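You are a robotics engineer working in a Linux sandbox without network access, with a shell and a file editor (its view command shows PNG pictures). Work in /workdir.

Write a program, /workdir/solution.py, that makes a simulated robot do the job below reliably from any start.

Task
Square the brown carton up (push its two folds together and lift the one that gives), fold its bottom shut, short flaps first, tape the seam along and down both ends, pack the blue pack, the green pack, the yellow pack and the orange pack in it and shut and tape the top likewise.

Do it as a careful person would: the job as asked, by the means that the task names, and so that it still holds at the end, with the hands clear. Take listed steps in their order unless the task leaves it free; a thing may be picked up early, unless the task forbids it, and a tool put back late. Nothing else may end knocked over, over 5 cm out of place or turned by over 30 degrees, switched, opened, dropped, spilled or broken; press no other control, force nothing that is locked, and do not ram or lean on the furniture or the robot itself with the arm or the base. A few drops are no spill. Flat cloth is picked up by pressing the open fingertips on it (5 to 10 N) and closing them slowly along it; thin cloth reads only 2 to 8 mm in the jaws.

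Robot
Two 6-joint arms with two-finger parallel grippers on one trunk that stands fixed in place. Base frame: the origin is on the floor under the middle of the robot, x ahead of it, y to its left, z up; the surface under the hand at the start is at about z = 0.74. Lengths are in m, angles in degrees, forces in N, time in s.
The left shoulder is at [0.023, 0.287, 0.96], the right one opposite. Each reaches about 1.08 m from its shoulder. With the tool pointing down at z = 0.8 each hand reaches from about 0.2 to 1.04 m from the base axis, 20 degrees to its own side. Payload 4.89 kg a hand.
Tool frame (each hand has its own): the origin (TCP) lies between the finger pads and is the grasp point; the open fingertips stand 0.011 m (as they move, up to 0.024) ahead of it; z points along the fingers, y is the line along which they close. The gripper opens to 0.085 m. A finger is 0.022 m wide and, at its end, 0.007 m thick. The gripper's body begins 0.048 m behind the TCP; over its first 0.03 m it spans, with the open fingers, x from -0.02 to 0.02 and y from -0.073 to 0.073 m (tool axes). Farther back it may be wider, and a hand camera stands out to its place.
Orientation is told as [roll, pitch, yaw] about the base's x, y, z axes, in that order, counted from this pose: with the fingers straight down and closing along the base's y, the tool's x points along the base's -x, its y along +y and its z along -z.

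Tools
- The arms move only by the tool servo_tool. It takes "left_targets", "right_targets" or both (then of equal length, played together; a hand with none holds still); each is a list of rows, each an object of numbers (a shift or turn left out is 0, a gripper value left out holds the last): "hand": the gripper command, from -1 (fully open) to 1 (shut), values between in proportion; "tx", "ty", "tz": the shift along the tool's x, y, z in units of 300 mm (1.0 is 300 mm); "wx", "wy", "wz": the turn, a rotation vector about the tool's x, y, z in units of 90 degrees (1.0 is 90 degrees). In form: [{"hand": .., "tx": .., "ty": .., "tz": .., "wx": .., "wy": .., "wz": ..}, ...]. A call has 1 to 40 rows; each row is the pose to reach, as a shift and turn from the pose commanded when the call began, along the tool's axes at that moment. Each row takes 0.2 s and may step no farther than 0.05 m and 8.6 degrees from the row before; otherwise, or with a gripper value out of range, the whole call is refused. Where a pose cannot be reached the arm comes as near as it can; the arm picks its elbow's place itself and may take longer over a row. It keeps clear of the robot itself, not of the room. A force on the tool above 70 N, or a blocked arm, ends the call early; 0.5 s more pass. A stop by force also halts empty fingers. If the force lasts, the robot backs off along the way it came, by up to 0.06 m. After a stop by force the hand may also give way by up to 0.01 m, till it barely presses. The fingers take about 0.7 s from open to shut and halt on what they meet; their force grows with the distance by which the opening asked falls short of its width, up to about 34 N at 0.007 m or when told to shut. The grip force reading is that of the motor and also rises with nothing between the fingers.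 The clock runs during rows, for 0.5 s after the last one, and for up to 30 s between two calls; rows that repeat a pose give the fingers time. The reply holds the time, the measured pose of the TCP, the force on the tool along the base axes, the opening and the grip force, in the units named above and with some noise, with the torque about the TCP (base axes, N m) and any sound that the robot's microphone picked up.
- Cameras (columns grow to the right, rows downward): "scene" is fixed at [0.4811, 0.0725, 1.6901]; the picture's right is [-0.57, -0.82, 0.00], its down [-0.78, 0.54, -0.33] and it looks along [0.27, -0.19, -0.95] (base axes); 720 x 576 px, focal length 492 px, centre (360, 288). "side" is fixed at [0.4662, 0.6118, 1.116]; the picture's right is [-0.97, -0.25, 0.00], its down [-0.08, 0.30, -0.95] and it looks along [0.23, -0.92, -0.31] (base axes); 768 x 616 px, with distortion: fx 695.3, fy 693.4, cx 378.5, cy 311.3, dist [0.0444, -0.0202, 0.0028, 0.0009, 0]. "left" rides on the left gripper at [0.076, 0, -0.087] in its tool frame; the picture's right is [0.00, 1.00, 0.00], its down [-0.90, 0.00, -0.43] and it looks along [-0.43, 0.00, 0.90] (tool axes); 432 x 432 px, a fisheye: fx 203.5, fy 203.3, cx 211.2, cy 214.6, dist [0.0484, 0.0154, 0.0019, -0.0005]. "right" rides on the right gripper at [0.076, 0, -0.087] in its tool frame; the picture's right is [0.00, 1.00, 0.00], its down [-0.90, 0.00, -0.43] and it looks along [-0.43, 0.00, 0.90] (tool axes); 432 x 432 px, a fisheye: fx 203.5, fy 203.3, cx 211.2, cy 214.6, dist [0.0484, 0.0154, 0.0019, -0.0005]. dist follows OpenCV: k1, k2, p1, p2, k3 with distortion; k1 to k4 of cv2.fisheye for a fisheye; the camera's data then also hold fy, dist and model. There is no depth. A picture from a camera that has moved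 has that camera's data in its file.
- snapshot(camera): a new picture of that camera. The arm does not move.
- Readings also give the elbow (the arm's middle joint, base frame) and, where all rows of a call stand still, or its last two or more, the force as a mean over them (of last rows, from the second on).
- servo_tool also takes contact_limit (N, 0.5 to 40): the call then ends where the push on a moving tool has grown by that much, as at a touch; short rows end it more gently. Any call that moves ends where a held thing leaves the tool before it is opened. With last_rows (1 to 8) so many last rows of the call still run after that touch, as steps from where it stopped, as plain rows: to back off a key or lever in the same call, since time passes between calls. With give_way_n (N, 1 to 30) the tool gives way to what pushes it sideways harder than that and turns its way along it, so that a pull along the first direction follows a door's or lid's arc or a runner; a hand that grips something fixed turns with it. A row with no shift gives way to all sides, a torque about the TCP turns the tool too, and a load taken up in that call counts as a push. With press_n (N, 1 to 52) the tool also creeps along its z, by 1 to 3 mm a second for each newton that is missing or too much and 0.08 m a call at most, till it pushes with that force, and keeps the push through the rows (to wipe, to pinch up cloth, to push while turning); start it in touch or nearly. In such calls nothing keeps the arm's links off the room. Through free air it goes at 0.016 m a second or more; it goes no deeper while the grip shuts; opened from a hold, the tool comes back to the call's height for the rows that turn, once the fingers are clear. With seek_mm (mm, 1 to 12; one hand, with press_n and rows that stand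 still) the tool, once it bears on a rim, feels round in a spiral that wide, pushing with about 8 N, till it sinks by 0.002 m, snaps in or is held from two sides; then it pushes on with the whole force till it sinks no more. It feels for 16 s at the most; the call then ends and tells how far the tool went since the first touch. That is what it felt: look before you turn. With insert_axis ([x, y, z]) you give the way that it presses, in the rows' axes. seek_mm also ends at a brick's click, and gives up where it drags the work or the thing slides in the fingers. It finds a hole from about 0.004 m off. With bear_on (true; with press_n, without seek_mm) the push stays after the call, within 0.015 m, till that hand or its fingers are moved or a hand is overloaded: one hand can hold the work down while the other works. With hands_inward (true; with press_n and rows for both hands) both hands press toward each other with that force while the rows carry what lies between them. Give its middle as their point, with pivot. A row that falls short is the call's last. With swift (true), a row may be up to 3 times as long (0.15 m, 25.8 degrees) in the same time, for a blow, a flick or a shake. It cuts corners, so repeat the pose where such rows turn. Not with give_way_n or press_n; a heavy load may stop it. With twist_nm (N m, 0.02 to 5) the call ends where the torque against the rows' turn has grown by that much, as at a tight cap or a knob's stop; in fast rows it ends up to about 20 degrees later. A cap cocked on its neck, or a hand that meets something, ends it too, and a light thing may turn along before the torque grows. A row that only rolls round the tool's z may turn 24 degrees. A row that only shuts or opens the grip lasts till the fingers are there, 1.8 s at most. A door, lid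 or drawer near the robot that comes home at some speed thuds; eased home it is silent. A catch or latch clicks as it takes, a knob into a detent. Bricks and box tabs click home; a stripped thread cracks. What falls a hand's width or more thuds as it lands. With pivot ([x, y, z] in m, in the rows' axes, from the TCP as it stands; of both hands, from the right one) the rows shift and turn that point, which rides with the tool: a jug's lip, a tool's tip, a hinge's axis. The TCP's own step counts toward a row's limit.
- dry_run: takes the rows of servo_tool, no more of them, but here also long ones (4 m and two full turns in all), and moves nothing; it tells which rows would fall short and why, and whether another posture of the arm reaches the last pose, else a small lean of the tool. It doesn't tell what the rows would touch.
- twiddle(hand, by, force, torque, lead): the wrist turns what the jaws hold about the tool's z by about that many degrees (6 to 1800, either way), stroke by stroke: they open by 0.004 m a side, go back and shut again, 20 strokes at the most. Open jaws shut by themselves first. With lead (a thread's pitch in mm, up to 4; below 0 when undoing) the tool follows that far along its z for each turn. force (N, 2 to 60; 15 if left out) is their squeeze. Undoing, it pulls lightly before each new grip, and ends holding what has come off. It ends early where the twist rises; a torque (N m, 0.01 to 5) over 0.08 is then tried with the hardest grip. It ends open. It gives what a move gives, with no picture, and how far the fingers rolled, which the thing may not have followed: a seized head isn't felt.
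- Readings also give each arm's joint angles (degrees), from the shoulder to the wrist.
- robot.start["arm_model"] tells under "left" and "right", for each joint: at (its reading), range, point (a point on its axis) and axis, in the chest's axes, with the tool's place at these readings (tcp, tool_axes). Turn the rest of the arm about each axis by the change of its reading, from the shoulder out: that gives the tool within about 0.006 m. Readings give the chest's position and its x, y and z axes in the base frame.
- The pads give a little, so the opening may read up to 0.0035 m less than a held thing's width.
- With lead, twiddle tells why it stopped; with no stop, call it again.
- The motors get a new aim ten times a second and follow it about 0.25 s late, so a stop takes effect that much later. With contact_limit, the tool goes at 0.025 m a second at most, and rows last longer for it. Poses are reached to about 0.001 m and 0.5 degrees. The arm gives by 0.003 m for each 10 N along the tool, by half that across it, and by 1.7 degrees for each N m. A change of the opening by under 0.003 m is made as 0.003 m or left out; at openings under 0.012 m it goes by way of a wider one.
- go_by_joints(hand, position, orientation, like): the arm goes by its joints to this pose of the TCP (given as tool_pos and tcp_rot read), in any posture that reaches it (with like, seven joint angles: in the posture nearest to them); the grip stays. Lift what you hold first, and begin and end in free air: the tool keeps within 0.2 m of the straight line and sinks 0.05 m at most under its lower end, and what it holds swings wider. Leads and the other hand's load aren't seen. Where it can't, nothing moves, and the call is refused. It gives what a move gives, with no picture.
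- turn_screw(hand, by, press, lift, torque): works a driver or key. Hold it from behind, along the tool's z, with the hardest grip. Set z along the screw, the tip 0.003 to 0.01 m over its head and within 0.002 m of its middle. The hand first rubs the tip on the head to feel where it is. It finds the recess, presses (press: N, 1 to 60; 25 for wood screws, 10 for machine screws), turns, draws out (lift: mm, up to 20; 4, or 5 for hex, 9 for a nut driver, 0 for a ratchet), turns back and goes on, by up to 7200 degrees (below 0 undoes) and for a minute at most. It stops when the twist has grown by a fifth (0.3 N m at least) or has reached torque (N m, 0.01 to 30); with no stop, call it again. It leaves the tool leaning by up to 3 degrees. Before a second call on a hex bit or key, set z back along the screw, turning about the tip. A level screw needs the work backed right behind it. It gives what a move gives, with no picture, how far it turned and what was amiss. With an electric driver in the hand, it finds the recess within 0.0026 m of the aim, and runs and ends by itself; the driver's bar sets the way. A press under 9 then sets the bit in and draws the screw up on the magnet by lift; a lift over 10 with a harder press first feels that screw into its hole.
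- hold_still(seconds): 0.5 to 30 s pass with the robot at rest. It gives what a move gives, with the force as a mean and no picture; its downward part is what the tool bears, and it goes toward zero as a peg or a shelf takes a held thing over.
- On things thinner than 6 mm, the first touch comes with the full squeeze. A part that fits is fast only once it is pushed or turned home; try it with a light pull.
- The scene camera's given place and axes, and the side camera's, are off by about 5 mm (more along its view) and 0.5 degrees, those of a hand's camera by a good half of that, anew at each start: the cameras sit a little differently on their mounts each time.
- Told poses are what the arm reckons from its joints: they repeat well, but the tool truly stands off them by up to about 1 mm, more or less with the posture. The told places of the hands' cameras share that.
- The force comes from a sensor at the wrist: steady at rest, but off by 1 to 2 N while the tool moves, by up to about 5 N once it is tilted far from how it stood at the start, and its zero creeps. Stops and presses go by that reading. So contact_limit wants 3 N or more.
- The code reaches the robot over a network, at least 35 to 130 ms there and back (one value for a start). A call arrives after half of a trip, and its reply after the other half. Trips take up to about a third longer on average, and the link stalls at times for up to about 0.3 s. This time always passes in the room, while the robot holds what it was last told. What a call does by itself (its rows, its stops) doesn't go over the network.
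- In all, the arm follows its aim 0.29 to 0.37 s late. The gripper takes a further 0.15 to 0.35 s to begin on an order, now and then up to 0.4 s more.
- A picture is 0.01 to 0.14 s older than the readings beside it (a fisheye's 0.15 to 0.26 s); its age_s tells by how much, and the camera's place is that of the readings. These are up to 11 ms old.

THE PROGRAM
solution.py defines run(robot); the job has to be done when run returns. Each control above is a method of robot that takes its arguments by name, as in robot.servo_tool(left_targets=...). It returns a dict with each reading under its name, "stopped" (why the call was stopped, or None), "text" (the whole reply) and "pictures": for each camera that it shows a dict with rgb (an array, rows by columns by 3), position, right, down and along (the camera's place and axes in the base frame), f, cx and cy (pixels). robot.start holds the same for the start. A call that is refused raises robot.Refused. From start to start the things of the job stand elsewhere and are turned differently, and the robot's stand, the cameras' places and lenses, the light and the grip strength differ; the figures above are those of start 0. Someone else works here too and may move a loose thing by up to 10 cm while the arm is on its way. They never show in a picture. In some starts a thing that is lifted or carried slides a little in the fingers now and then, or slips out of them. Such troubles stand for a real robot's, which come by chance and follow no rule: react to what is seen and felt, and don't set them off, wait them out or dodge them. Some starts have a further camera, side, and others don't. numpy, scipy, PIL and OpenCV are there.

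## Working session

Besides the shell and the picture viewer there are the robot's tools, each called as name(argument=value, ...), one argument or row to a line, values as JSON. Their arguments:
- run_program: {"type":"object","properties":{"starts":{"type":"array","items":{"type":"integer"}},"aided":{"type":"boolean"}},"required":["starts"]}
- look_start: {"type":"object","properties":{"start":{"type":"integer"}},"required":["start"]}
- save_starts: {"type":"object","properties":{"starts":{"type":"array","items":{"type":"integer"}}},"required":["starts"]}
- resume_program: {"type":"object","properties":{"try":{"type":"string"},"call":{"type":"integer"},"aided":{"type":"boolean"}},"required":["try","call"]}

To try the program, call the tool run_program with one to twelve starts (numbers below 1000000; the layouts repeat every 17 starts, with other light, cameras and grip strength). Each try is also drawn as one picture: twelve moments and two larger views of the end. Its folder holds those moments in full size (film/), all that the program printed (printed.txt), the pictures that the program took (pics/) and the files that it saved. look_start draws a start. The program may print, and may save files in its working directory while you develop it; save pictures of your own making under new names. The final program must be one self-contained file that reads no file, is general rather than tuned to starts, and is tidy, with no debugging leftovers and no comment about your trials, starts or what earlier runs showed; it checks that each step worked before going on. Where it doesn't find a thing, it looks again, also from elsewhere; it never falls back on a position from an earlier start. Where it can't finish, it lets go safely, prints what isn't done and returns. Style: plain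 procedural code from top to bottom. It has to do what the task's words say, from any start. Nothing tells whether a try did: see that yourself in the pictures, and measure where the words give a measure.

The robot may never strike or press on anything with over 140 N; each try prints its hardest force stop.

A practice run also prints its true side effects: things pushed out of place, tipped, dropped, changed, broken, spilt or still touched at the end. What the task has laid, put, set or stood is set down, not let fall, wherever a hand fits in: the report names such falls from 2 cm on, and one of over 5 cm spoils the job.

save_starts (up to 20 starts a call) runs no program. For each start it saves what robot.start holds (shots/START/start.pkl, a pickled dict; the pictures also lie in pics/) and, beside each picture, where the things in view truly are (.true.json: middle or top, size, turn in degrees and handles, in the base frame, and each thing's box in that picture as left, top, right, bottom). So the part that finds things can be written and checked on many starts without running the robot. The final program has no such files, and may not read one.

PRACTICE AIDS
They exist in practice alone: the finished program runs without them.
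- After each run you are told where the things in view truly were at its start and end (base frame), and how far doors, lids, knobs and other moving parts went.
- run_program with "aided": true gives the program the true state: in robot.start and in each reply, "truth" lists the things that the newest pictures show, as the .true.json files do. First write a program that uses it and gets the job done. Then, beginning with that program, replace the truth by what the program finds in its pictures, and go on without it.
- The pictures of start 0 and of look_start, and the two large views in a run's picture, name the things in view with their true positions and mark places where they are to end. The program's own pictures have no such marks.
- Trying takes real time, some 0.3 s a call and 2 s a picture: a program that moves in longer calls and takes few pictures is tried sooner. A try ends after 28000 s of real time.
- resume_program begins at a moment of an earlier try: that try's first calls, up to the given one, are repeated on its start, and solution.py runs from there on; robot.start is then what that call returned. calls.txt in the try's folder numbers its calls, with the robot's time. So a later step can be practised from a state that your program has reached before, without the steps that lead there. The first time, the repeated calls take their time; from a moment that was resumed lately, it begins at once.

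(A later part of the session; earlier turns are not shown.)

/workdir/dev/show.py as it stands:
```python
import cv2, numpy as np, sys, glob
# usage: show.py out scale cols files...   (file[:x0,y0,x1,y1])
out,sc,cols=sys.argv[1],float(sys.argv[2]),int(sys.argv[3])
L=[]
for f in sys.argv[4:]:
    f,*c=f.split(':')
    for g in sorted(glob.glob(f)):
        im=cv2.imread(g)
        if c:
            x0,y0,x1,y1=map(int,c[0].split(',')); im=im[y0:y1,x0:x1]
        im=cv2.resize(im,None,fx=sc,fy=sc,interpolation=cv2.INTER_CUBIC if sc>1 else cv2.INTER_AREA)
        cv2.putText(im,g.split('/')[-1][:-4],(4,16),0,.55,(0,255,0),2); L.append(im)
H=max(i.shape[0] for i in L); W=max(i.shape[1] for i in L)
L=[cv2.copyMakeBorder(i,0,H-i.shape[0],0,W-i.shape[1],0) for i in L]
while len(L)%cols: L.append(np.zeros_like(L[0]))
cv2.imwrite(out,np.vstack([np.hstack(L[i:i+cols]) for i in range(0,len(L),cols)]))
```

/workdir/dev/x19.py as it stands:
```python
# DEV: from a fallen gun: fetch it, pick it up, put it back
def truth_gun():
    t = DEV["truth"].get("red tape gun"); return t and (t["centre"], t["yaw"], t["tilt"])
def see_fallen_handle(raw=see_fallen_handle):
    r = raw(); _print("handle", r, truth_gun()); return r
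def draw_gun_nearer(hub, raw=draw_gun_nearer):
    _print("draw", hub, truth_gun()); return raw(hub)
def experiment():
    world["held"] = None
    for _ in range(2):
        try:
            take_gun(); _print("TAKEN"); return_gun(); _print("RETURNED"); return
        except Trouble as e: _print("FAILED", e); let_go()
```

View /tmp/a1.png

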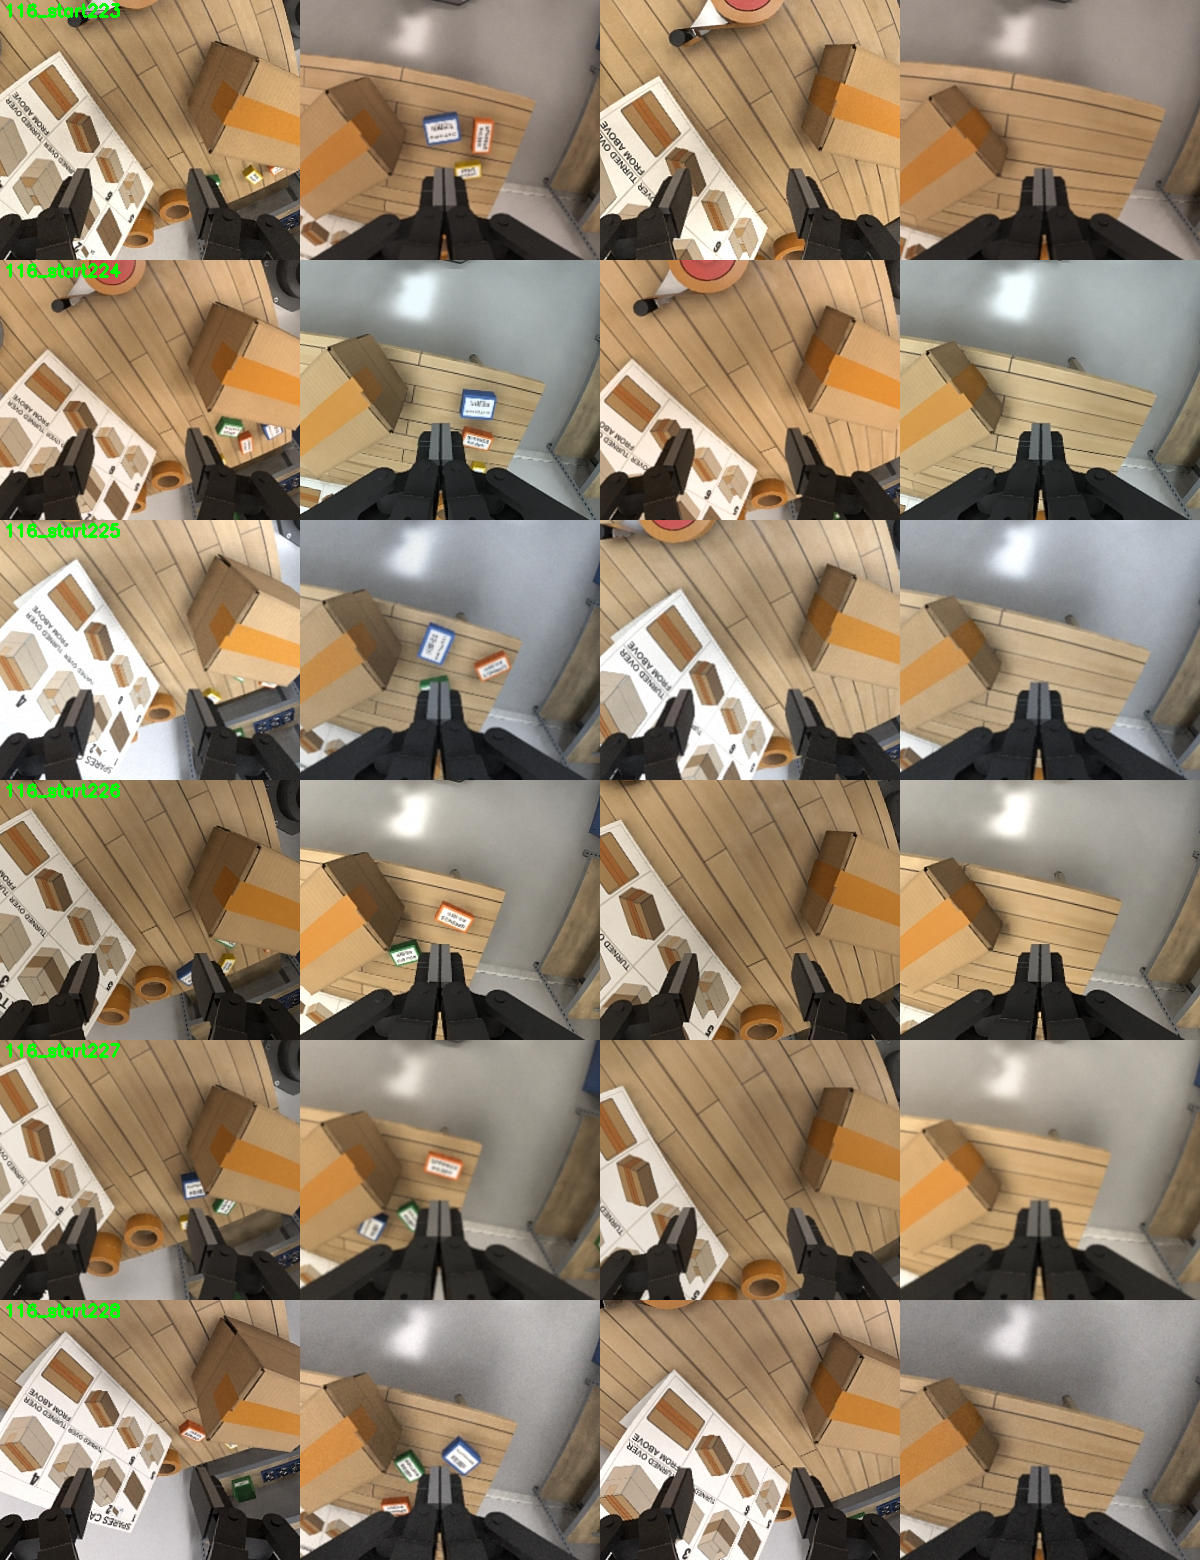

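View /tmp/a2.png

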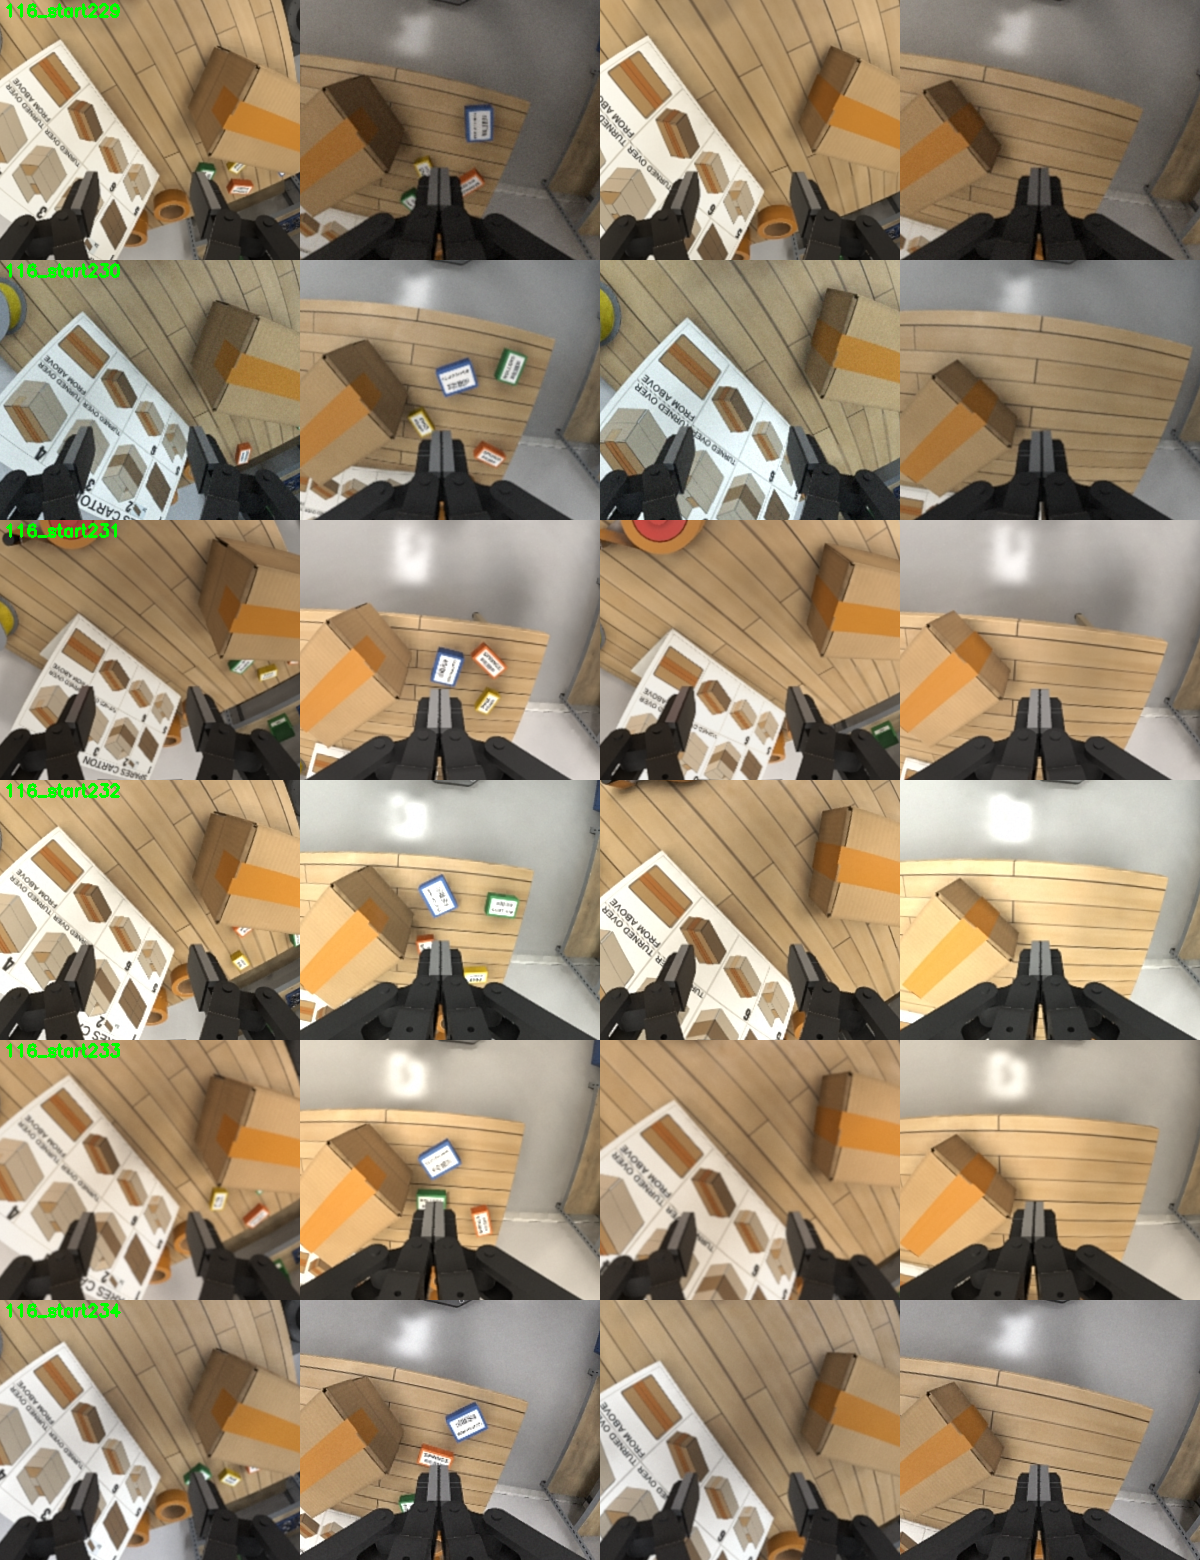

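```bash
cd /workdir; cat runs/116_start230/printed.txt; cat dev/calls.py; head -3 runs/116_start230/calls.txt; ls runs/116_start230; ls runs/116_start230/pics | grep png | sort -n | tail -75 | tr '\n' ' '
```

```text
Trying to pack the green pack: the green pack has slipped out of the fingers.
Picking the tape gun up: the tape gun has slipped out of the fingers.
Picking the tape gun up: the tape gun has slipped out of the fingers.
Trying to shut and tape its top: stopped in row 36 (right hand): the force on the tool passed its limit at 80 N (the readings are from after the stop); the commanded pose is now the measured one.
The carton is packed, shut and taped.
import sys,glob
d=sorted(glob.glob('/workdir/runs/%s*'%sys.argv[1]))[0]
P=sorted((f.split('/')[-1] for f in glob.glob(d+'/pics/*.png')),key=lambda f:int(f.split('_')[0])); P=[p for p in P if not p.startswith('000')]
S=[l.split()[0] for l in open(d+'/calls.txt') if 'snapshot' in l]
print(' '.join('%s=%s'%(p[:-4],c) for p,c in zip(P,S) if int(sys.argv[2])<=int(p.split('_')[0])<=int(sys.argv[3])))
1 1.4 s servo_tool
2 2.3 s servo_tool
3 5.2 s servo_tool
calls.txt
film
film.png
pics
printed.txt
solution.py
251_left.png 254_right.png 265_right.png 275_right.png 277_right.png 287_right.png 288_right.png 291_left.png 297_right.png 312_right.png 315_left.png 321_left.png 332_left.png 335_left.png 340_left.png 355_right.png 358_left.png 364_right.png 379_right.png 382_left.png 387_left.png 402_left.png 407_right.png 422_right.png 426_right.png 461_right.png 463_right.png 469_right.png 474_right.png 476_right.png 478_right.png 485_right.png 490_right.png 492_right.png 494_right.png 496_right.png 510_right.png 540_right.png 542_right.png 544_right.png 556_right.png 558_right.png 561_right.png 563_right.png 574_right.png 576_right.png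 578_right.png 580_right.png 582_right.png 588_right.png 591_right.png 594_right.png 596_right.png 598_right.png 602_right.png 604_right.png 607_right.png 609_right.png 611_right.png 623_right.png 627_right.png 629_right.png 632_right.png 634_right.png 636_right.png 643_right.png 645_right.png 647_right.png 649_right.png 651_right.png 657_right.png 663_right.png 665_right.png 667_right.png 670_left.png 
```

```bash
cd /workdir && python3 dev/calls.py 116_start230 420 670; cd runs/116_start230/pics && python3 /workdir/dev/show.py /tmp/a.png 0.7 5 {461,463,469,474,476,478,485,490,492,494,496,510,540,542,544}_right.png; sed -n '405,480p' ../calls.txt | tr '\n' ';' | sed 's/servo_tool/st/g'
```

```text
422_right=370 426_right=373 461_right=407 463_right=409 469_right=415 474_right=420 476_right=422 478_right=424 485_right=430 490_right=435 492_right=437 494_right=439 496_right=441 510_right=454 540_right=483 542_right=485 544_right=487 556_right=499 558_right=501 561_right=503 563_right=505 574_right=516 576_right=518 578_right=520 580_right=522 582_right=524 588_right=530 591_right=533 594_right=535 596_right=537 598_right=539 602_right=543 604_right=545 607_right=548 609_right=550 611_right=552 623_right=564 627_right=568 629_right=570 632_right=573 634_right=575 636_right=577 643_right=583 645_right=585 647_right=587 649_right=589 651_right=591 657_right=597 663_right=603 665_right=605 667_right=607 670_left=610
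405 878.6 s st;406 881.4 s st;407 881.5 s snapshot;408 884.5 s st;409 884.6 s snapshot;410 886.6 s st;411 888.9 s st;412 890.8 s st;413 893.9 s st;414 895.9 s st;415 895.9 s snapshot;416 897.5 s st;417 899.6 s st;418 901.1 s st;419 904.3 s st;420 904.4 s snapshot;421 906.5 s st;422 906.5 s snapshot;423 909.0 s st;424 909.0 s snapshot;425 911.0 s st;426 913.6 s st;427 915.5 s st;428 918.6 s st;429 921.4 s st;430 921.5 s snapshot;431 923.0 s st;432 925.7 s st;433 926.9 s st;434 930.0 s st;435 930.1 s snapshot;436 933.0 s st;437 933.0 s snapshot;438 936.8 s st;439 936.9 s snapshot;440 938.9 s st;441 938.9 s snapshot;442 941.0 s st;443 944.5 s st;444 946.2 s st;445 950.9 s st;446 952.9 s st;447 960.5 s st;448 961.8 s st;449 964.1 s st;450 965.4 s st;451 968.4 s st;452 972.7 s st;453 976.8 s st;454 976.9 s snapshot;455 978.9 s st;456 984.1 s st;457 985.2 s st;458 990.5 s st;459 991.4 s st;460 992.3 s st;461 993.2 s st;462 994.1 s st;463 995.1 s st;464 996.2 s st;465 998.1 s st;466 1003.8 s st;467 1004.7 s st;468 1005.6 s st;469 1006.5 s st;470 1007.5 s st;471 1009.2 s st;472 1010.9 s st;473 1012.4 s st;474 1014.9 s st;475 1015.9 s st;476 1016.8 s st;477 1017.7 s st;478 1018.6 s st;479 1021.1 s st;480 1022.0 s st;
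```

View /tmp/a.png

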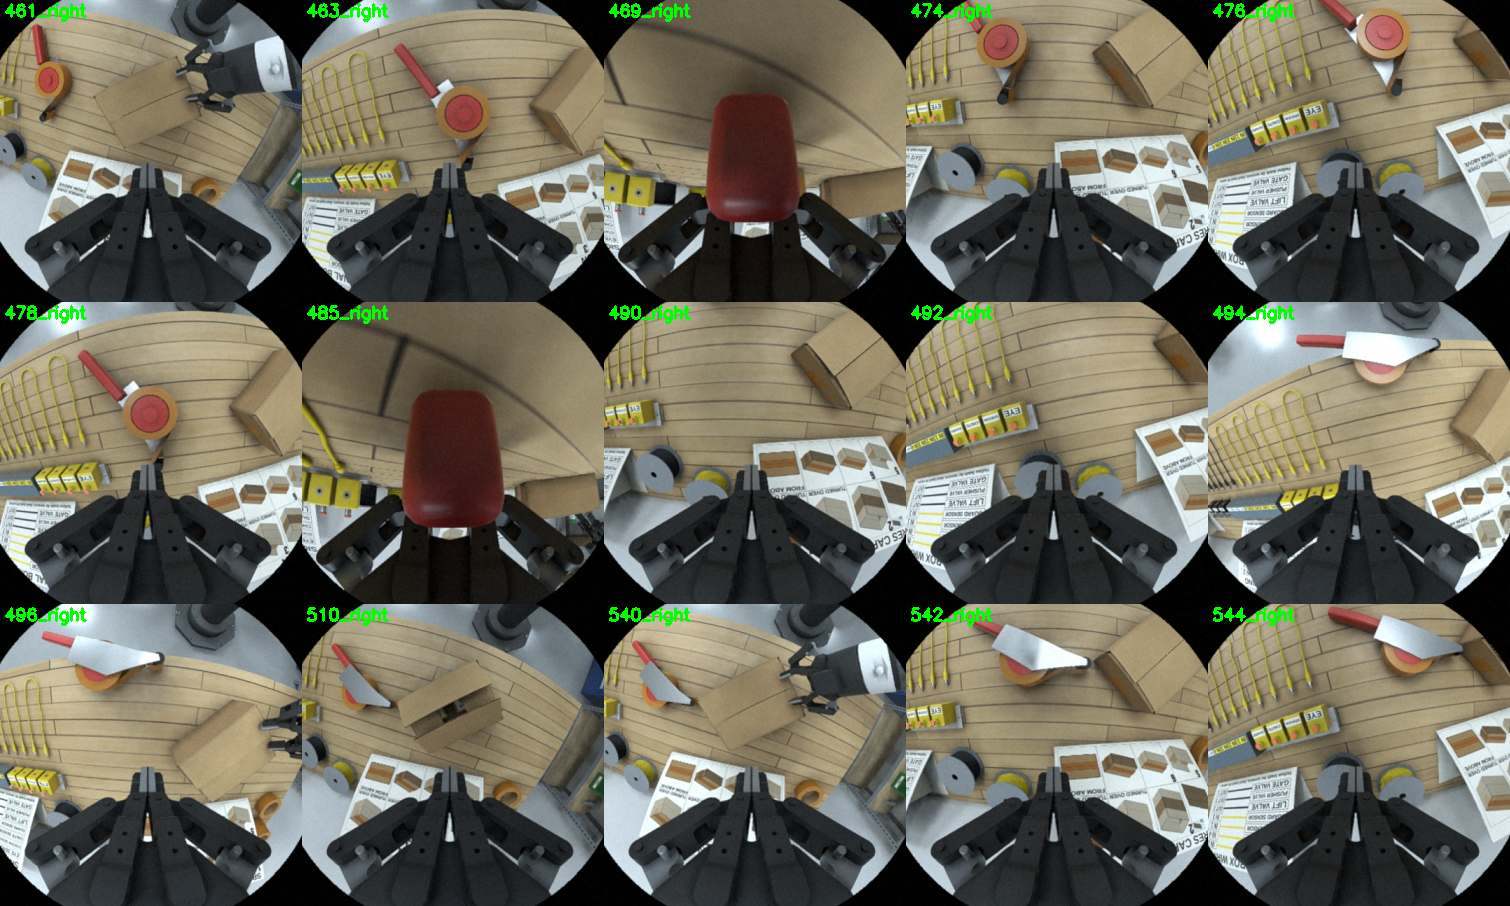

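```bash
cd /workdir; grep -n "def see_fallen_handle" -B2 -A36 src/3_see.py; bash dev/bv.sh dev/x19.py && python3 dev/res3.py 116_start230
```

```text
159-
160-
161:def see_fallen_handle():
162-    """The middle of the gun's handle, the direction from there to the roll, and whether it is upside down; or None."""
163-    views = []
164-    for back, aside in ((0.35, 0.11), (0.35, -0.09), (0.12, -0.05), (0.12, 0.13), (0.35, 0.25), (0.3, 0.01)):
165-        picture = look_at("right", np.array([world["edge"] + back, world["gun home"][1, 3] + aside, BENCH]), 0.35)
166-        eye, sights = np.asarray(picture["position"]), handle_sights(picture)
167-        if sights is None:
168-            continue
169-        for other, other_sights in views:
170-            fits = [np.linalg.lstsq(np.column_stack([first, -second]), other["position"] - eye, rcond=None)
171-                    for first, second in zip(sights, other_sights)]
172-            end, root = (eye + sight * fit[0][0] for sight, fit in zip(sights, fits))
173-            meet = max(fit[1].sum() for fit in fits) < 0.015 ** 2 and -0.015 < root[2] - BENCH < 0.13
174-            if meet and 0.06 < np.linalg.norm(root - end) < 0.14:
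175-                # The fingers are as grey as the plate, so one view of it is not enough.
176-                covered = all(plate_shown(view, root, root - end) > 0.4 for view in (picture, other))
177-                return (end + root) / 2, unit(root - end), covered
178-        views.append((picture, sights))
179-    return None
180-
181-
182-def gun_hold():
183-    """The pose of the tool in the gun's frame, as the handle is taken."""
184-    return tool_with([0, 0, 0.004], GUN_GRIP, tool_axes(blend(-UP, toward(0), GUN_LEAN), toward(180)))
185-
186-
187-def see_handle():
188-    """How the end of the held handle, close before the camera, is off its place: x, y, z (mm) and tilt."""
189-    picture, mount = snapshot("right"), gun_hold()[:3, :3]
190-    along = blend(mount[:, 2], -mount[:, 0], CAMERA_TILT)
191-    picture.update(right=mount[:, 1], down=np.cross(along, mount[:, 1]), along=along)
192-    hulls = patches(coloured(picture, "red"), 3000)
193-    if not hulls:
194-        raise Trouble("the tape gun's handle is not in the hand")
195-    outline = cv2.polylines(np.zeros(picture["light"].shape, np.uint8), [max(hulls, key=cv2.contourArea)], True, 1)
196-    pixels = np.argwhere(outline[2:-2, 2:-2])[::5, ::-1] + 2
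197-    eye = place(gun_hold(), HAND_CAMERA + mount_offset("right"))
0.5000000000000001 [ 0.702 -0.499  0.769] 27.456279146969585
```

resume_program(
  try="116_start230",
  call=433,
  aided=true,
)

```text
start 230: the program ran to its end; ended at 1051 s after 64 calls; force stops 0; side effects: pk carton back top is still touched; pk carton front top is still touched; picture: runs/117_start230/film.png
truly, at the start (base frame, m): brown carton middle [0.647, -0.168, 0.742], turned -80.0 degrees; blue pack middle [0.625, 0.077, 0.757], turned 120.0 degrees; brown carton inside top [0.605, -0.176, 0.818], turned -80.0 degrees; green pack middle [0.582, 0.184, 0.755], turned 174.0 degrees; yellow pack middle [0.744, 0.021, 0.753], turned 37.0 degrees; orange pack middle [0.813, 0.204, 0.754], turned 68.0 degrees; red tape gun middle [0.703, -0.503, 0.769], turned 27.0 degrees; brown carton right wall middle [0.678, -0.346, 0.744], turned to 2.0 degrees (shut 90.0, open 0.0); brown carton back wall middle [0.672, -0.316, 0.751], turned to 178.0 degrees (shut 90.0, open 0.0); brown carton back top flap middle [0.757, -0.301, 0.751], turned to 0.0 degrees (shut 90.0, open 0.0); brown carton right bottom flap middle [0.596, -0.36, 0.744], turned to -0.0 degrees (shut 90.0, open 0.0); brown carton back bottom flap middle [0.587, -0.331, 0.751], turned to 0.0 degrees (shut 90.0, open 0.0); parcel tape roll middle [0.951, 0.15, 0.764], turned 0.0 degrees; brown carton front top flap middle [0.732, -0.153, 0.742], turned to 0.0 degrees (shut 90.0, open 0.0); brown carton front bottom flap middle [0.561, -0.183, 0.742], turned to 0.0 degrees (shut 90.0, open 0.0); brown carton left wall middle [0.641, -0.139, 0.748], turned to 2.0 degrees (shut 90.0, open 0.0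)
truly, at the end (base frame, m): brown carton middle [0.765, -0.124, 0.79], turned -45.0 degrees; blue pack middle [0.681, -0.147, 0.764], turned -44.0 degrees; brown carton inside top [0.71, -0.178, 0.748], turned -45.0 degrees; green pack middle [0.75, -0.214, 0.762], turned 136.0 degrees; yellow pack middle [0.747, -0.212, 0.79], turned 135.0 degrees; orange pack middle [0.68, -0.144, 0.795], turned -44.0 degrees; brown carton left top flap middle [0.664, -0.13, 0.835], turned to 89.3 degrees (shut 90.0, open 0.0); brown carton left wall middle [0.637, -0.103, 0.79], turned to 88.3 degrees (shut 90.0, open 0.0); brown carton back top flap middle [0.685, -0.209, 0.847], turned to 76.5 degrees (shut 90.0, open 0.0); brown carton front top flap middle [0.738, -0.15, 0.844], turned to 80.6 degrees (shut 90.0, open 0.0); brown carton left bottom flap middle [0.664, -0.13, 0.745], turned to 89.7 degrees (shut 90.0, open 0.0); brown carton back wall middle [0.659, -0.235, 0.79], turned to 91.7 degrees (shut 90.0, open 0.0); brown carton back bottom flap middle [0.686, -0.208, 0.742], turned to 90.0 degrees (shut 90.0, open 0.0); brown carton front bottom flap middle [0.738, -0.151, 0.742], turned to 90.0 degrees (shut 90.0, open 0.0); brown carton right top flap middle [0.759, -0.229, 0.835], turned to 89.2 degrees (shut 90.0, open 0.0); brown carton right bottom flap middle [0.759, -0.229, 0.745], turned to 89.7 degrees (shut 90.0, open 0.0)
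truly, parts that move: brown carton right wall turns from 90 (shut) to 0 (open) degrees: 2 at the start, 2 to 135 on the way, 88.3 at the end; brown carton back wall turns from 90 (shut) to 0 (open) degrees: 178 at the start, 45 to 178 on the way, 91.7 at the end; brown carton back top flap turns from 90 (shut) to 0 (open) degrees: 0 at the start, -0.8 to 90.3 on the way, 76.5 at the end; brown carton right bottom flap turns from 90 (shut) to 0 (open) degrees: -0 at the start, -0 to 93.5 on the way, 89.7 at the end; brown carton back bottom flap turns from 90 (shut) to 0 (open) degrees: 0 at the start, 0 to 90.5 on the way, 90 at the end; brown carton front top flap turns from 90 (shut) to 0 (open) degrees: 0 at the start, 0 to 90.4 on the way, 80.6 at the end; brown carton front bottom flap turns from 90 (shut) to 0 (open) degrees: 0 at the start, 0 to 90.3 on the way, 90 at the end; brown carton left wall turns from 90 (shut) to 0 (open) degrees: 2 at the start, 2 to 135 on the way, 88.3 at the end
handle (array([ 0.4615, -0.5941,  0.7732]), array([0.3935, 0.8808, 0.2634]), True) None
handle (array([ 0.6249, -0.539 ,  0.766 ]), array([ 0.9747,  0.2213, -0.0321]), False) None
TAKEN
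RETURNED
```

```bash
cd /workdir && sed -e 's/| l \[[^r]*r \[/| [/' runs/117_start230/moves.txt | cut -c1-220 | head -32
```

```text
1 t928  | [0.6477, -0.5792, 0.9995] F[0.7, -2.7, -0.8] g0.0000 
2 t931 travel:330 look_at:482 see_fallen_handle:729 | [0.8915, -0.3871, 1.0033] F[-0.7, -0.6, -0.2] g0.0000 
4 t933 travel:330 look_at:482 see_fallen_handle:729 | [0.8893, -0.597, 1.0032] F[-0.1, -1.1, -0.4] g0.0000 
6 t936 travel:330 look_at:482 see_fallen_handle:729 | [0.6603, -0.5581, 1.0027] F[-0.2, -0.9, -0.8] g0.0000 
8 t938 travel:330 look_at:482 see_fallen_handle:729 | [0.6612, -0.3643, 1.0036] F[0.2, -1.2, 0.0] g0.0000 
10 t940 grip:307 fetch_gun:1299 take_gun:1350 | [0.6609, -0.3646, 1.004] F[0.1, -1.4, -0.5] g0.0608 
11 t944 travel:330 come_down:337 fetch_gun:1300 | [0.454, -0.5907, 0.9993] F[-0.3, -0.1, -0.3] g0.0608 
12 t945 come_down:338 fetch_gun:1300 take_gun:1350 | [0.454, -0.5915, 0.8722] F[-0.3, -0.1, 0.0] g0.0608 
13 t950 fetch_gun:1301 take_gun:1350 experiment:1825 | [0.4624, -0.5947, 0.7728] F[-1.3, -0.9, 0.5] g0.0608 
14 t952 grip:307 fetch_gun:1302 take_gun:1350 | [0.462, -0.5946, 0.7733] F[-1.3, -0.2, 1.1] g0.0220 
15 t960 fetch_gun:1304 take_gun:1350 experiment:1825 | [0.6073, -0.5585, 0.82] F[-0.8, -0.8, -3.3] g0.0220 stopped in row 36 (right hand): the held thing left the tool; the commanded pose is now th
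16 t962 fetch_gun:1304 take_gun:1350 experiment:1825 | [0.6223, -0.5576, 0.8219] F[-0.9, -0.5, -3.0] g0.0220 
17 t968 roll_onto_edge:1246 fetch_gun:1306 take_gun:1350 | [0.6238, -0.5583, 0.8187] F[3.9, -5.1, 2.8] g0.0220 
18 t971 grip:307 fetch_gun:1310 take_gun:1350 | [0.6226, -0.5581, 0.8168] F[3.3, -2.7, -0.7] g0.0556 
19 t973 fetch_gun:1311 take_gun:1350 experiment:1825 | [0.6572, -0.6263, 0.8373] F[3.5, -2.5, -0.1] g0.0556 
20 t975 rise:342 fetch_gun:1312 take_gun:1350 | [0.6574, -0.6259, 1.0004] F[3.9, -2.3, -0.3] g0.0556 
21 t979 travel:330 look_at:482 search:491 | [0.7465, -0.5043, 0.9814] F[-0.5, -1.6, 0.0] g0.0556 
   >> 22 gun None 
23 t980 travel:330 look_at:482 search:493 | [0.7956, -0.5531, 1.0052] F[-0.3, 0.0, -0.5] g0.0556 
   >> 24 gun None 
25 t984 travel:330 look_at:482 roll_shown:696 | [0.6629, -0.7529, 1.0065] F[0.2, -0.3, -0.5] g0.0556 
27 t986 travel:330 look_at:482 roll_shown:696 | [0.6242, -0.3681, 1.0039] F[-0.6, -0.7, -0.8] g0.0556 
29 t988 grip:307 close_on_handle:1209 lay_gun_flat:1233 | [0.624, -0.3685, 1.004] F[-0.1, -1.0, -0.3] g0.0656 
30 t990 travel:330 come_down:337 close_on_handle:1210 | [0.6299, -0.5485, 1.0001] F[-0.2, -1.7, -1.0] g0.0656 
31 t992 come_down:338 close_on_handle:1210 lay_gun_flat:1233 | [0.6303, -0.548, 0.8315] F[0.2, -1.3, -0.3] g0.0656 
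32 t996 close_on_handle:1211 lay_gun_flat:1233 take_gun:1354 | [0.6301, -0.5486, 0.7711] F[-0.5, -1.3, 0.0] g0.0656 
33 t998 grip:307 close_on_handle:1213 lay_gun_flat:1233 | [0.6299, -0.548, 0.7714] F[-0.1, -0.1, 0.1] g0.0340 
34 t1004 lay_gun_flat:1234 take_gun:1354 experiment:1825 | [0.6298, -0.5485, 0.7832] F[2.4, -1.6, -4.0] g0.0336 
35 t1006 grip:307 lay_gun_flat:1235 take_gun:1354 | [0.6296, -0.5486, 0.7831] F[1.9, -2.5, -0.5] g0.0600 
36 t1008 lay_gun_flat:1236 take_gun:1354 experiment:1825 | [0.656, -0.6005, 0.8376] F[1.7, -2.0, -0.1] g0.0600 
37 t1010 rise:342 take_gun:1361 experiment:1825 | [0.6559, -0.601, 1.0001] F[1.9, -2.2, -0.3] g0.0600 
38 t1013 travel:330 look_at:482 see_fallen_handle:729 | [0.8901, -0.3859, 1.0028] F[-0.2, -1.5, -0.4] g0.0600 
```

```bash
cd /workdir && cp dev/final_116.py solution.py && sed -n '1,215p' src/1_base.py; sed -n '365,420p' src/1_base.py
```

```text
"""Erects a carton, tapes its bottom, packs it and tapes its top, with two arms.

Lengths are in metres, angles in degrees, forces in newtons. A pose is a 4 x 4 matrix in the base frame.
"""
import cv2
import numpy as np
from scipy import ndimage, optimize
from scipy.spatial.transform import Rotation

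UP = np.array([0.0, 0.0, 1.0])
BENCH = 0.74
HANDS = ("left", "right")

# The carton. Its frame has the origin in the middle of the walls, x along the seam and z up.
BOARD = 0.0035
HALF_LENGTH, HALF_WIDTH, HALF_HEIGHT = 0.1068, 0.0768, 0.048  # to the middle of the board
SHORT_HINGE = 0.0435
FLAP = 0.076
FLAT_LENGTH, FLAT_THICKNESS = 0.36, 0.012
SLOT = -0.03  # where the upper flaps of the flat carton meet
SLANT = {"half open": 0.064, "tube": 0.014}  # how far the carton's top springs back from over its middle
CENTRE_HEIGHT = {"flat": 0.0, "half open": 0.0, "tube": 0.0785, "standing": 0.124, "bottom up": 0.124,
                 "on its side": 0.0785, "upright": 0.0515, "closed": 0.0515}
SEAM = np.array([[-0.1, 0, HALF_HEIGHT + BOARD / 2], [0.1, 0, HALF_HEIGHT + BOARD / 2]])
OPEN_CARTON = np.array([0.112, 0.082, 0.125])  # half sizes, with the flaps standing
WORK_HEADING = -45.0  # with the seam on this diagonal, the two arms keep clear of each other

# Length, width and height of the packs.
PACKS = {"blue": (0.072, 0.056, 0.034), "green": (0.066, 0.045, 0.030),
         "yellow": (0.060, 0.036, 0.026), "orange": (0.075, 0.040, 0.028)}
LABEL = 0.8  # the share of a pack's length and width that the label on its top takes

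# The tape gun. Its frame has x from the handle to the roller, y toward the roll and z up as it lies.
GUN_HEIGHT = 0.029
HUB, HUB_RADIUS, ROLL_RADIUS = np.array([0.035, 0.010, 0.0]), 0.036, 0.0525
ROLLER = np.array([0.142, -0.051, 0.0])
HANDLE_END, HANDLE_SIZE, HANDLE_ROUNDING = np.array([-0.1535, -0.016, 0.0]), np.array([0.1275, 0.0207, 0.032]), 0.0055
GUN_GRIP, GUN_LEAN = np.array([-0.062, -0.016, 0.0]), 45.0  # at this lean the handle's end rests on the gripper

# The hands.
OPEN, SHUT = 0.085, 0.0
FINGER_WIDTH, FINGER_THICKNESS = 0.022, 0.007
HAND_CAMERA, CAMERA_TILT = np.array([0.076, 0.0, -0.087]), 25.4
JOINTS = [0, 1, 3, 4, 5, 6]
MOST_ROWS = 40
PARKED = {"left": [0.40, 0.45, 1.10], "right": [0.40, -0.50, 1.10]}

# Balls (x, y, z, radius in the tool frame) that cover the camera, the knuckles, the plug and the wrist.
HAND_BALLS = np.array([[0.074, 0, -0.09, 0.025], [0, 0.048, -0.055, 0.022], [0, -0.048, -0.055, 0.022],
                       [-0.04, 0, -0.11, 0.022], [0, 0, -0.17, 0.045]])

# Tints: log(red / green) and log(green / blue), less those of the carton's board.
TINTS = [("grey", -0.22, -0.33), ("wood", -0.02, -0.03), ("tape", 0.2, 0.4), ("red", 0.66, -0.23),
         ("arm", -0.59, -0.48), ("blue", -0.42, -0.65), ("green", -0.62, 0.05), ("orange", 0.4, 0.24),
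         ("orange", 0.17, 0.02), ("yellow", -0.06, 0.52), ("yellow", -0.09, 0.22)]

# The middles of the twelve edges of a block that spans from -1 to 1.
BLOCK_EDGES = np.array([np.roll([0, a, b], axis) for axis in range(3) for a in (-1, 1) for b in (-1, 1)])

# The robot, its last reply, the hands' commanded poses and idle forces, sounds, each camera's tint of the board, and
# the measurements of where the hands' cameras sit.
link = {"robot": None, "reply": None, "aim": {}, "idle": {}, "heard": "", "board": {},
        "mounts": {"left": [], "right": []}}

# What is known of the things: the bench's front edge, how far left it is known to go, and where everything lies.
world = {"edge": 0.0, "left": 0.0, "carton": None, "state": "flat", "folds lifted": False, "short flaps in": False,
         "gun": None, "gun home": None, "packs": {}, "packed": {}, "held": None}


class Trouble(Exception):
    """A step has not worked."""


class Slip(Trouble):
    """What a hand held is no longer in it."""


# ---------------------------------------------------------------- geometry

def unit(v):
    v = np.asarray(v, float)
    return v / np.linalg.norm(v)


def toward(heading):
    return np.array([np.cos(np.radians(heading)), np.sin(np.radians(heading)), 0.0])


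def blend(first, second, angle):
    """The direction that leans from first toward second by the angle."""
    return first * np.cos(np.radians(angle)) + second * np.sin(np.radians(angle))


def turn(axis, angle):
    return Rotation.from_rotvec(unit(axis) * np.radians(angle)).as_matrix()


def pose(position, rotation):
    result = np.eye(4)
    result[:3, :3], result[:3, 3] = rotation, position
    return result


def level_pose(x, y, heading, height=0.0):
    return pose([x, y, BENCH + height], turn(UP, heading))


def heading_of(frame):
    return np.degrees(np.arctan2(frame[1, 0], frame[0, 0]))


def place(frame, points):
    """Points of the frame, in the base frame."""
    return np.asarray(points, float) @ frame[:3, :3].T + frame[:3, 3]


def shifted(frame, by):
    return pose(frame[:3, 3] + by, frame[:3, :3])


def gap_between(first, second):
    """Distance and angle from one pose to another."""
    angle = Rotation.from_matrix(first[:3, :3].T @ second[:3, :3]).magnitude()
    return np.linalg.norm(first[:3, 3] - second[:3, 3]), np.degrees(angle)


def between(first, second, share):
    swing = Rotation.from_matrix(first[:3, :3].T @ second[:3, :3]).as_rotvec()
    return pose(first[:3, 3] * (1 - share) + second[:3, 3] * share,
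                first[:3, :3] @ Rotation.from_rotvec(swing * share).as_matrix())


def clearance(block, half_sizes, balls):
    """The smallest gap between a block and some balls (x, y, z, radius)."""
    balls = np.reshape(balls, (-1, 4))
    beyond = abs(place(np.linalg.inv(block), balls[:, :3])) - half_sizes
    return (np.linalg.norm(np.maximum(beyond, 0), axis=1) - balls[:, 3]).min(initial=1.0)


def tool_axes(fingers, camera_side):
    z = unit(fingers)
    x = unit(camera_side - z * np.dot(camera_side, z))
    return np.column_stack([x, np.cross(z, x), z])


def tool_with(tool_point, at, axes):
    """The tool pose with these axes that has one of its own points at a given place."""
    return pose(at - axes @ np.asarray(tool_point, float), axes)


def fingertips(opening):
    """How far the fingertips stand ahead of the TCP."""
    return np.sqrt(0.055 ** 2 - (opening / 2 - 0.007) ** 2) - 0.031


def touching(point, normal, axes, opening, finger=0):
    """The tool pose that has one fingertip (finger = +1 or -1 along y) or both (0) on a plane."""
    half = FINGER_THICKNESS / 2 if finger else opening / 2 + FINGER_THICKNESS
    clear = FINGER_WIDTH / 2 * abs(normal @ axes[:, 0]) + half * abs(normal @ axes[:, 1])
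    tip = [0, finger * (opening + FINGER_THICKNESS) / 2, fingertips(opening)]
    return tool_with(tip, point + normal * clear, axes)


# ---------------------------------------------------------------- arms

def reading(hand, name):
    return np.asarray(link["reply"][f"{hand}_{name}"], float)


def tool_pose(hand):
    rotation = Rotation.from_euler("xyz", reading(hand, "tcp_rot"), degrees=True).as_matrix()
    return pose(reading(hand, "tool_pos"), rotation @ np.diag([-1.0, 1.0, -1.0]))


def arm_chain(hand, angles):
    """The tool pose at these joint angles, with each joint's axis and a point on it."""
    start = link["robot"].start
    model = start["arm_model"][hand]
    frame = pose(start["chest position"], np.transpose(start["chest axes"]))
    axes, points = [], []
    for joint, angle in zip(JOINTS, angles):
        axis, point = unit(model["axis"][joint]), np.array(model["point"][joint])
        axes.append(frame[:3, :3] @ axis)
        points.append(place(frame, point))
        rotation = turn(axis, angle - model["at"][joint])
        frame = frame @ pose(point - rotation @ point, rotation)
    tool = pose(model["tcp"], tool_axes(model["tool_axes"][2], model["tool_axes"][0]))
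    return frame @ tool, np.array(axes), np.array(points)


def shoulder(hand):
    start = link["robot"].start
    return np.add(start["chest position"], start["arm_model"][hand]["point"][0])


def arm_balls(hand, angles):
    """Balls that cover the lower half of the forearm and the wrist's first two joints."""
    _, _, elbow, first, second, _ = arm_chain(hand, angles)[2]
    return [[*point, 0.052] for point in (*np.linspace(elbow, first, 5)[2:], 1.4 * first - 0.4 * second, second)]


def posture(hand, target):
    """Joint angles for a tool pose, elbow up, or None if the arm would be near a limit or the bench."""
    offset = target[:3, 3] - shoulder(hand)
    angles = np.array([-np.degrees(np.arctan2(offset[1], offset[0])), 25.0, 85.0, 110.0, 90.0, 0.0])
    for _ in range(40):
        tool, axes, points = arm_chain(hand, angles)
        z = tool[:3, 2]
        error = np.r_[target[:3, 3] - tool[:3, 3], 0.3 * np.cross(z, target[:3, 2])]
        if np.linalg.norm(error) < 3e-4:
            break
        slope = np.hstack([np.cross(axes, tool[:3, 3] - points), 0.3 * (axes - np.outer(axes @ z, z))])[:5]
        step = np.degrees(np.linalg.solve(slope @ slope.T + 1e-5 * np.eye(5), slope @ error))
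        angles[:5] += step * min(1.0, 15 / abs(step).max())
        angles[2] = max(angles[2], 5.0)
    depth = 0.0
    for _ in range(10):
        missing = force - push_on(hand, normal)
        if abs(missing) < 0.12 * force or (missing > 0 and depth >= deepest):
            break
        step = np.clip(missing * give, -0.004, 0.004)
        depth += step
        move(**{hand: shifted(link["aim"][hand], -normal * step)})
    if push_on(hand, normal) < force / 2:
        raise Trouble(f"the {hand} hand finds nothing to press on")
    return depth
```

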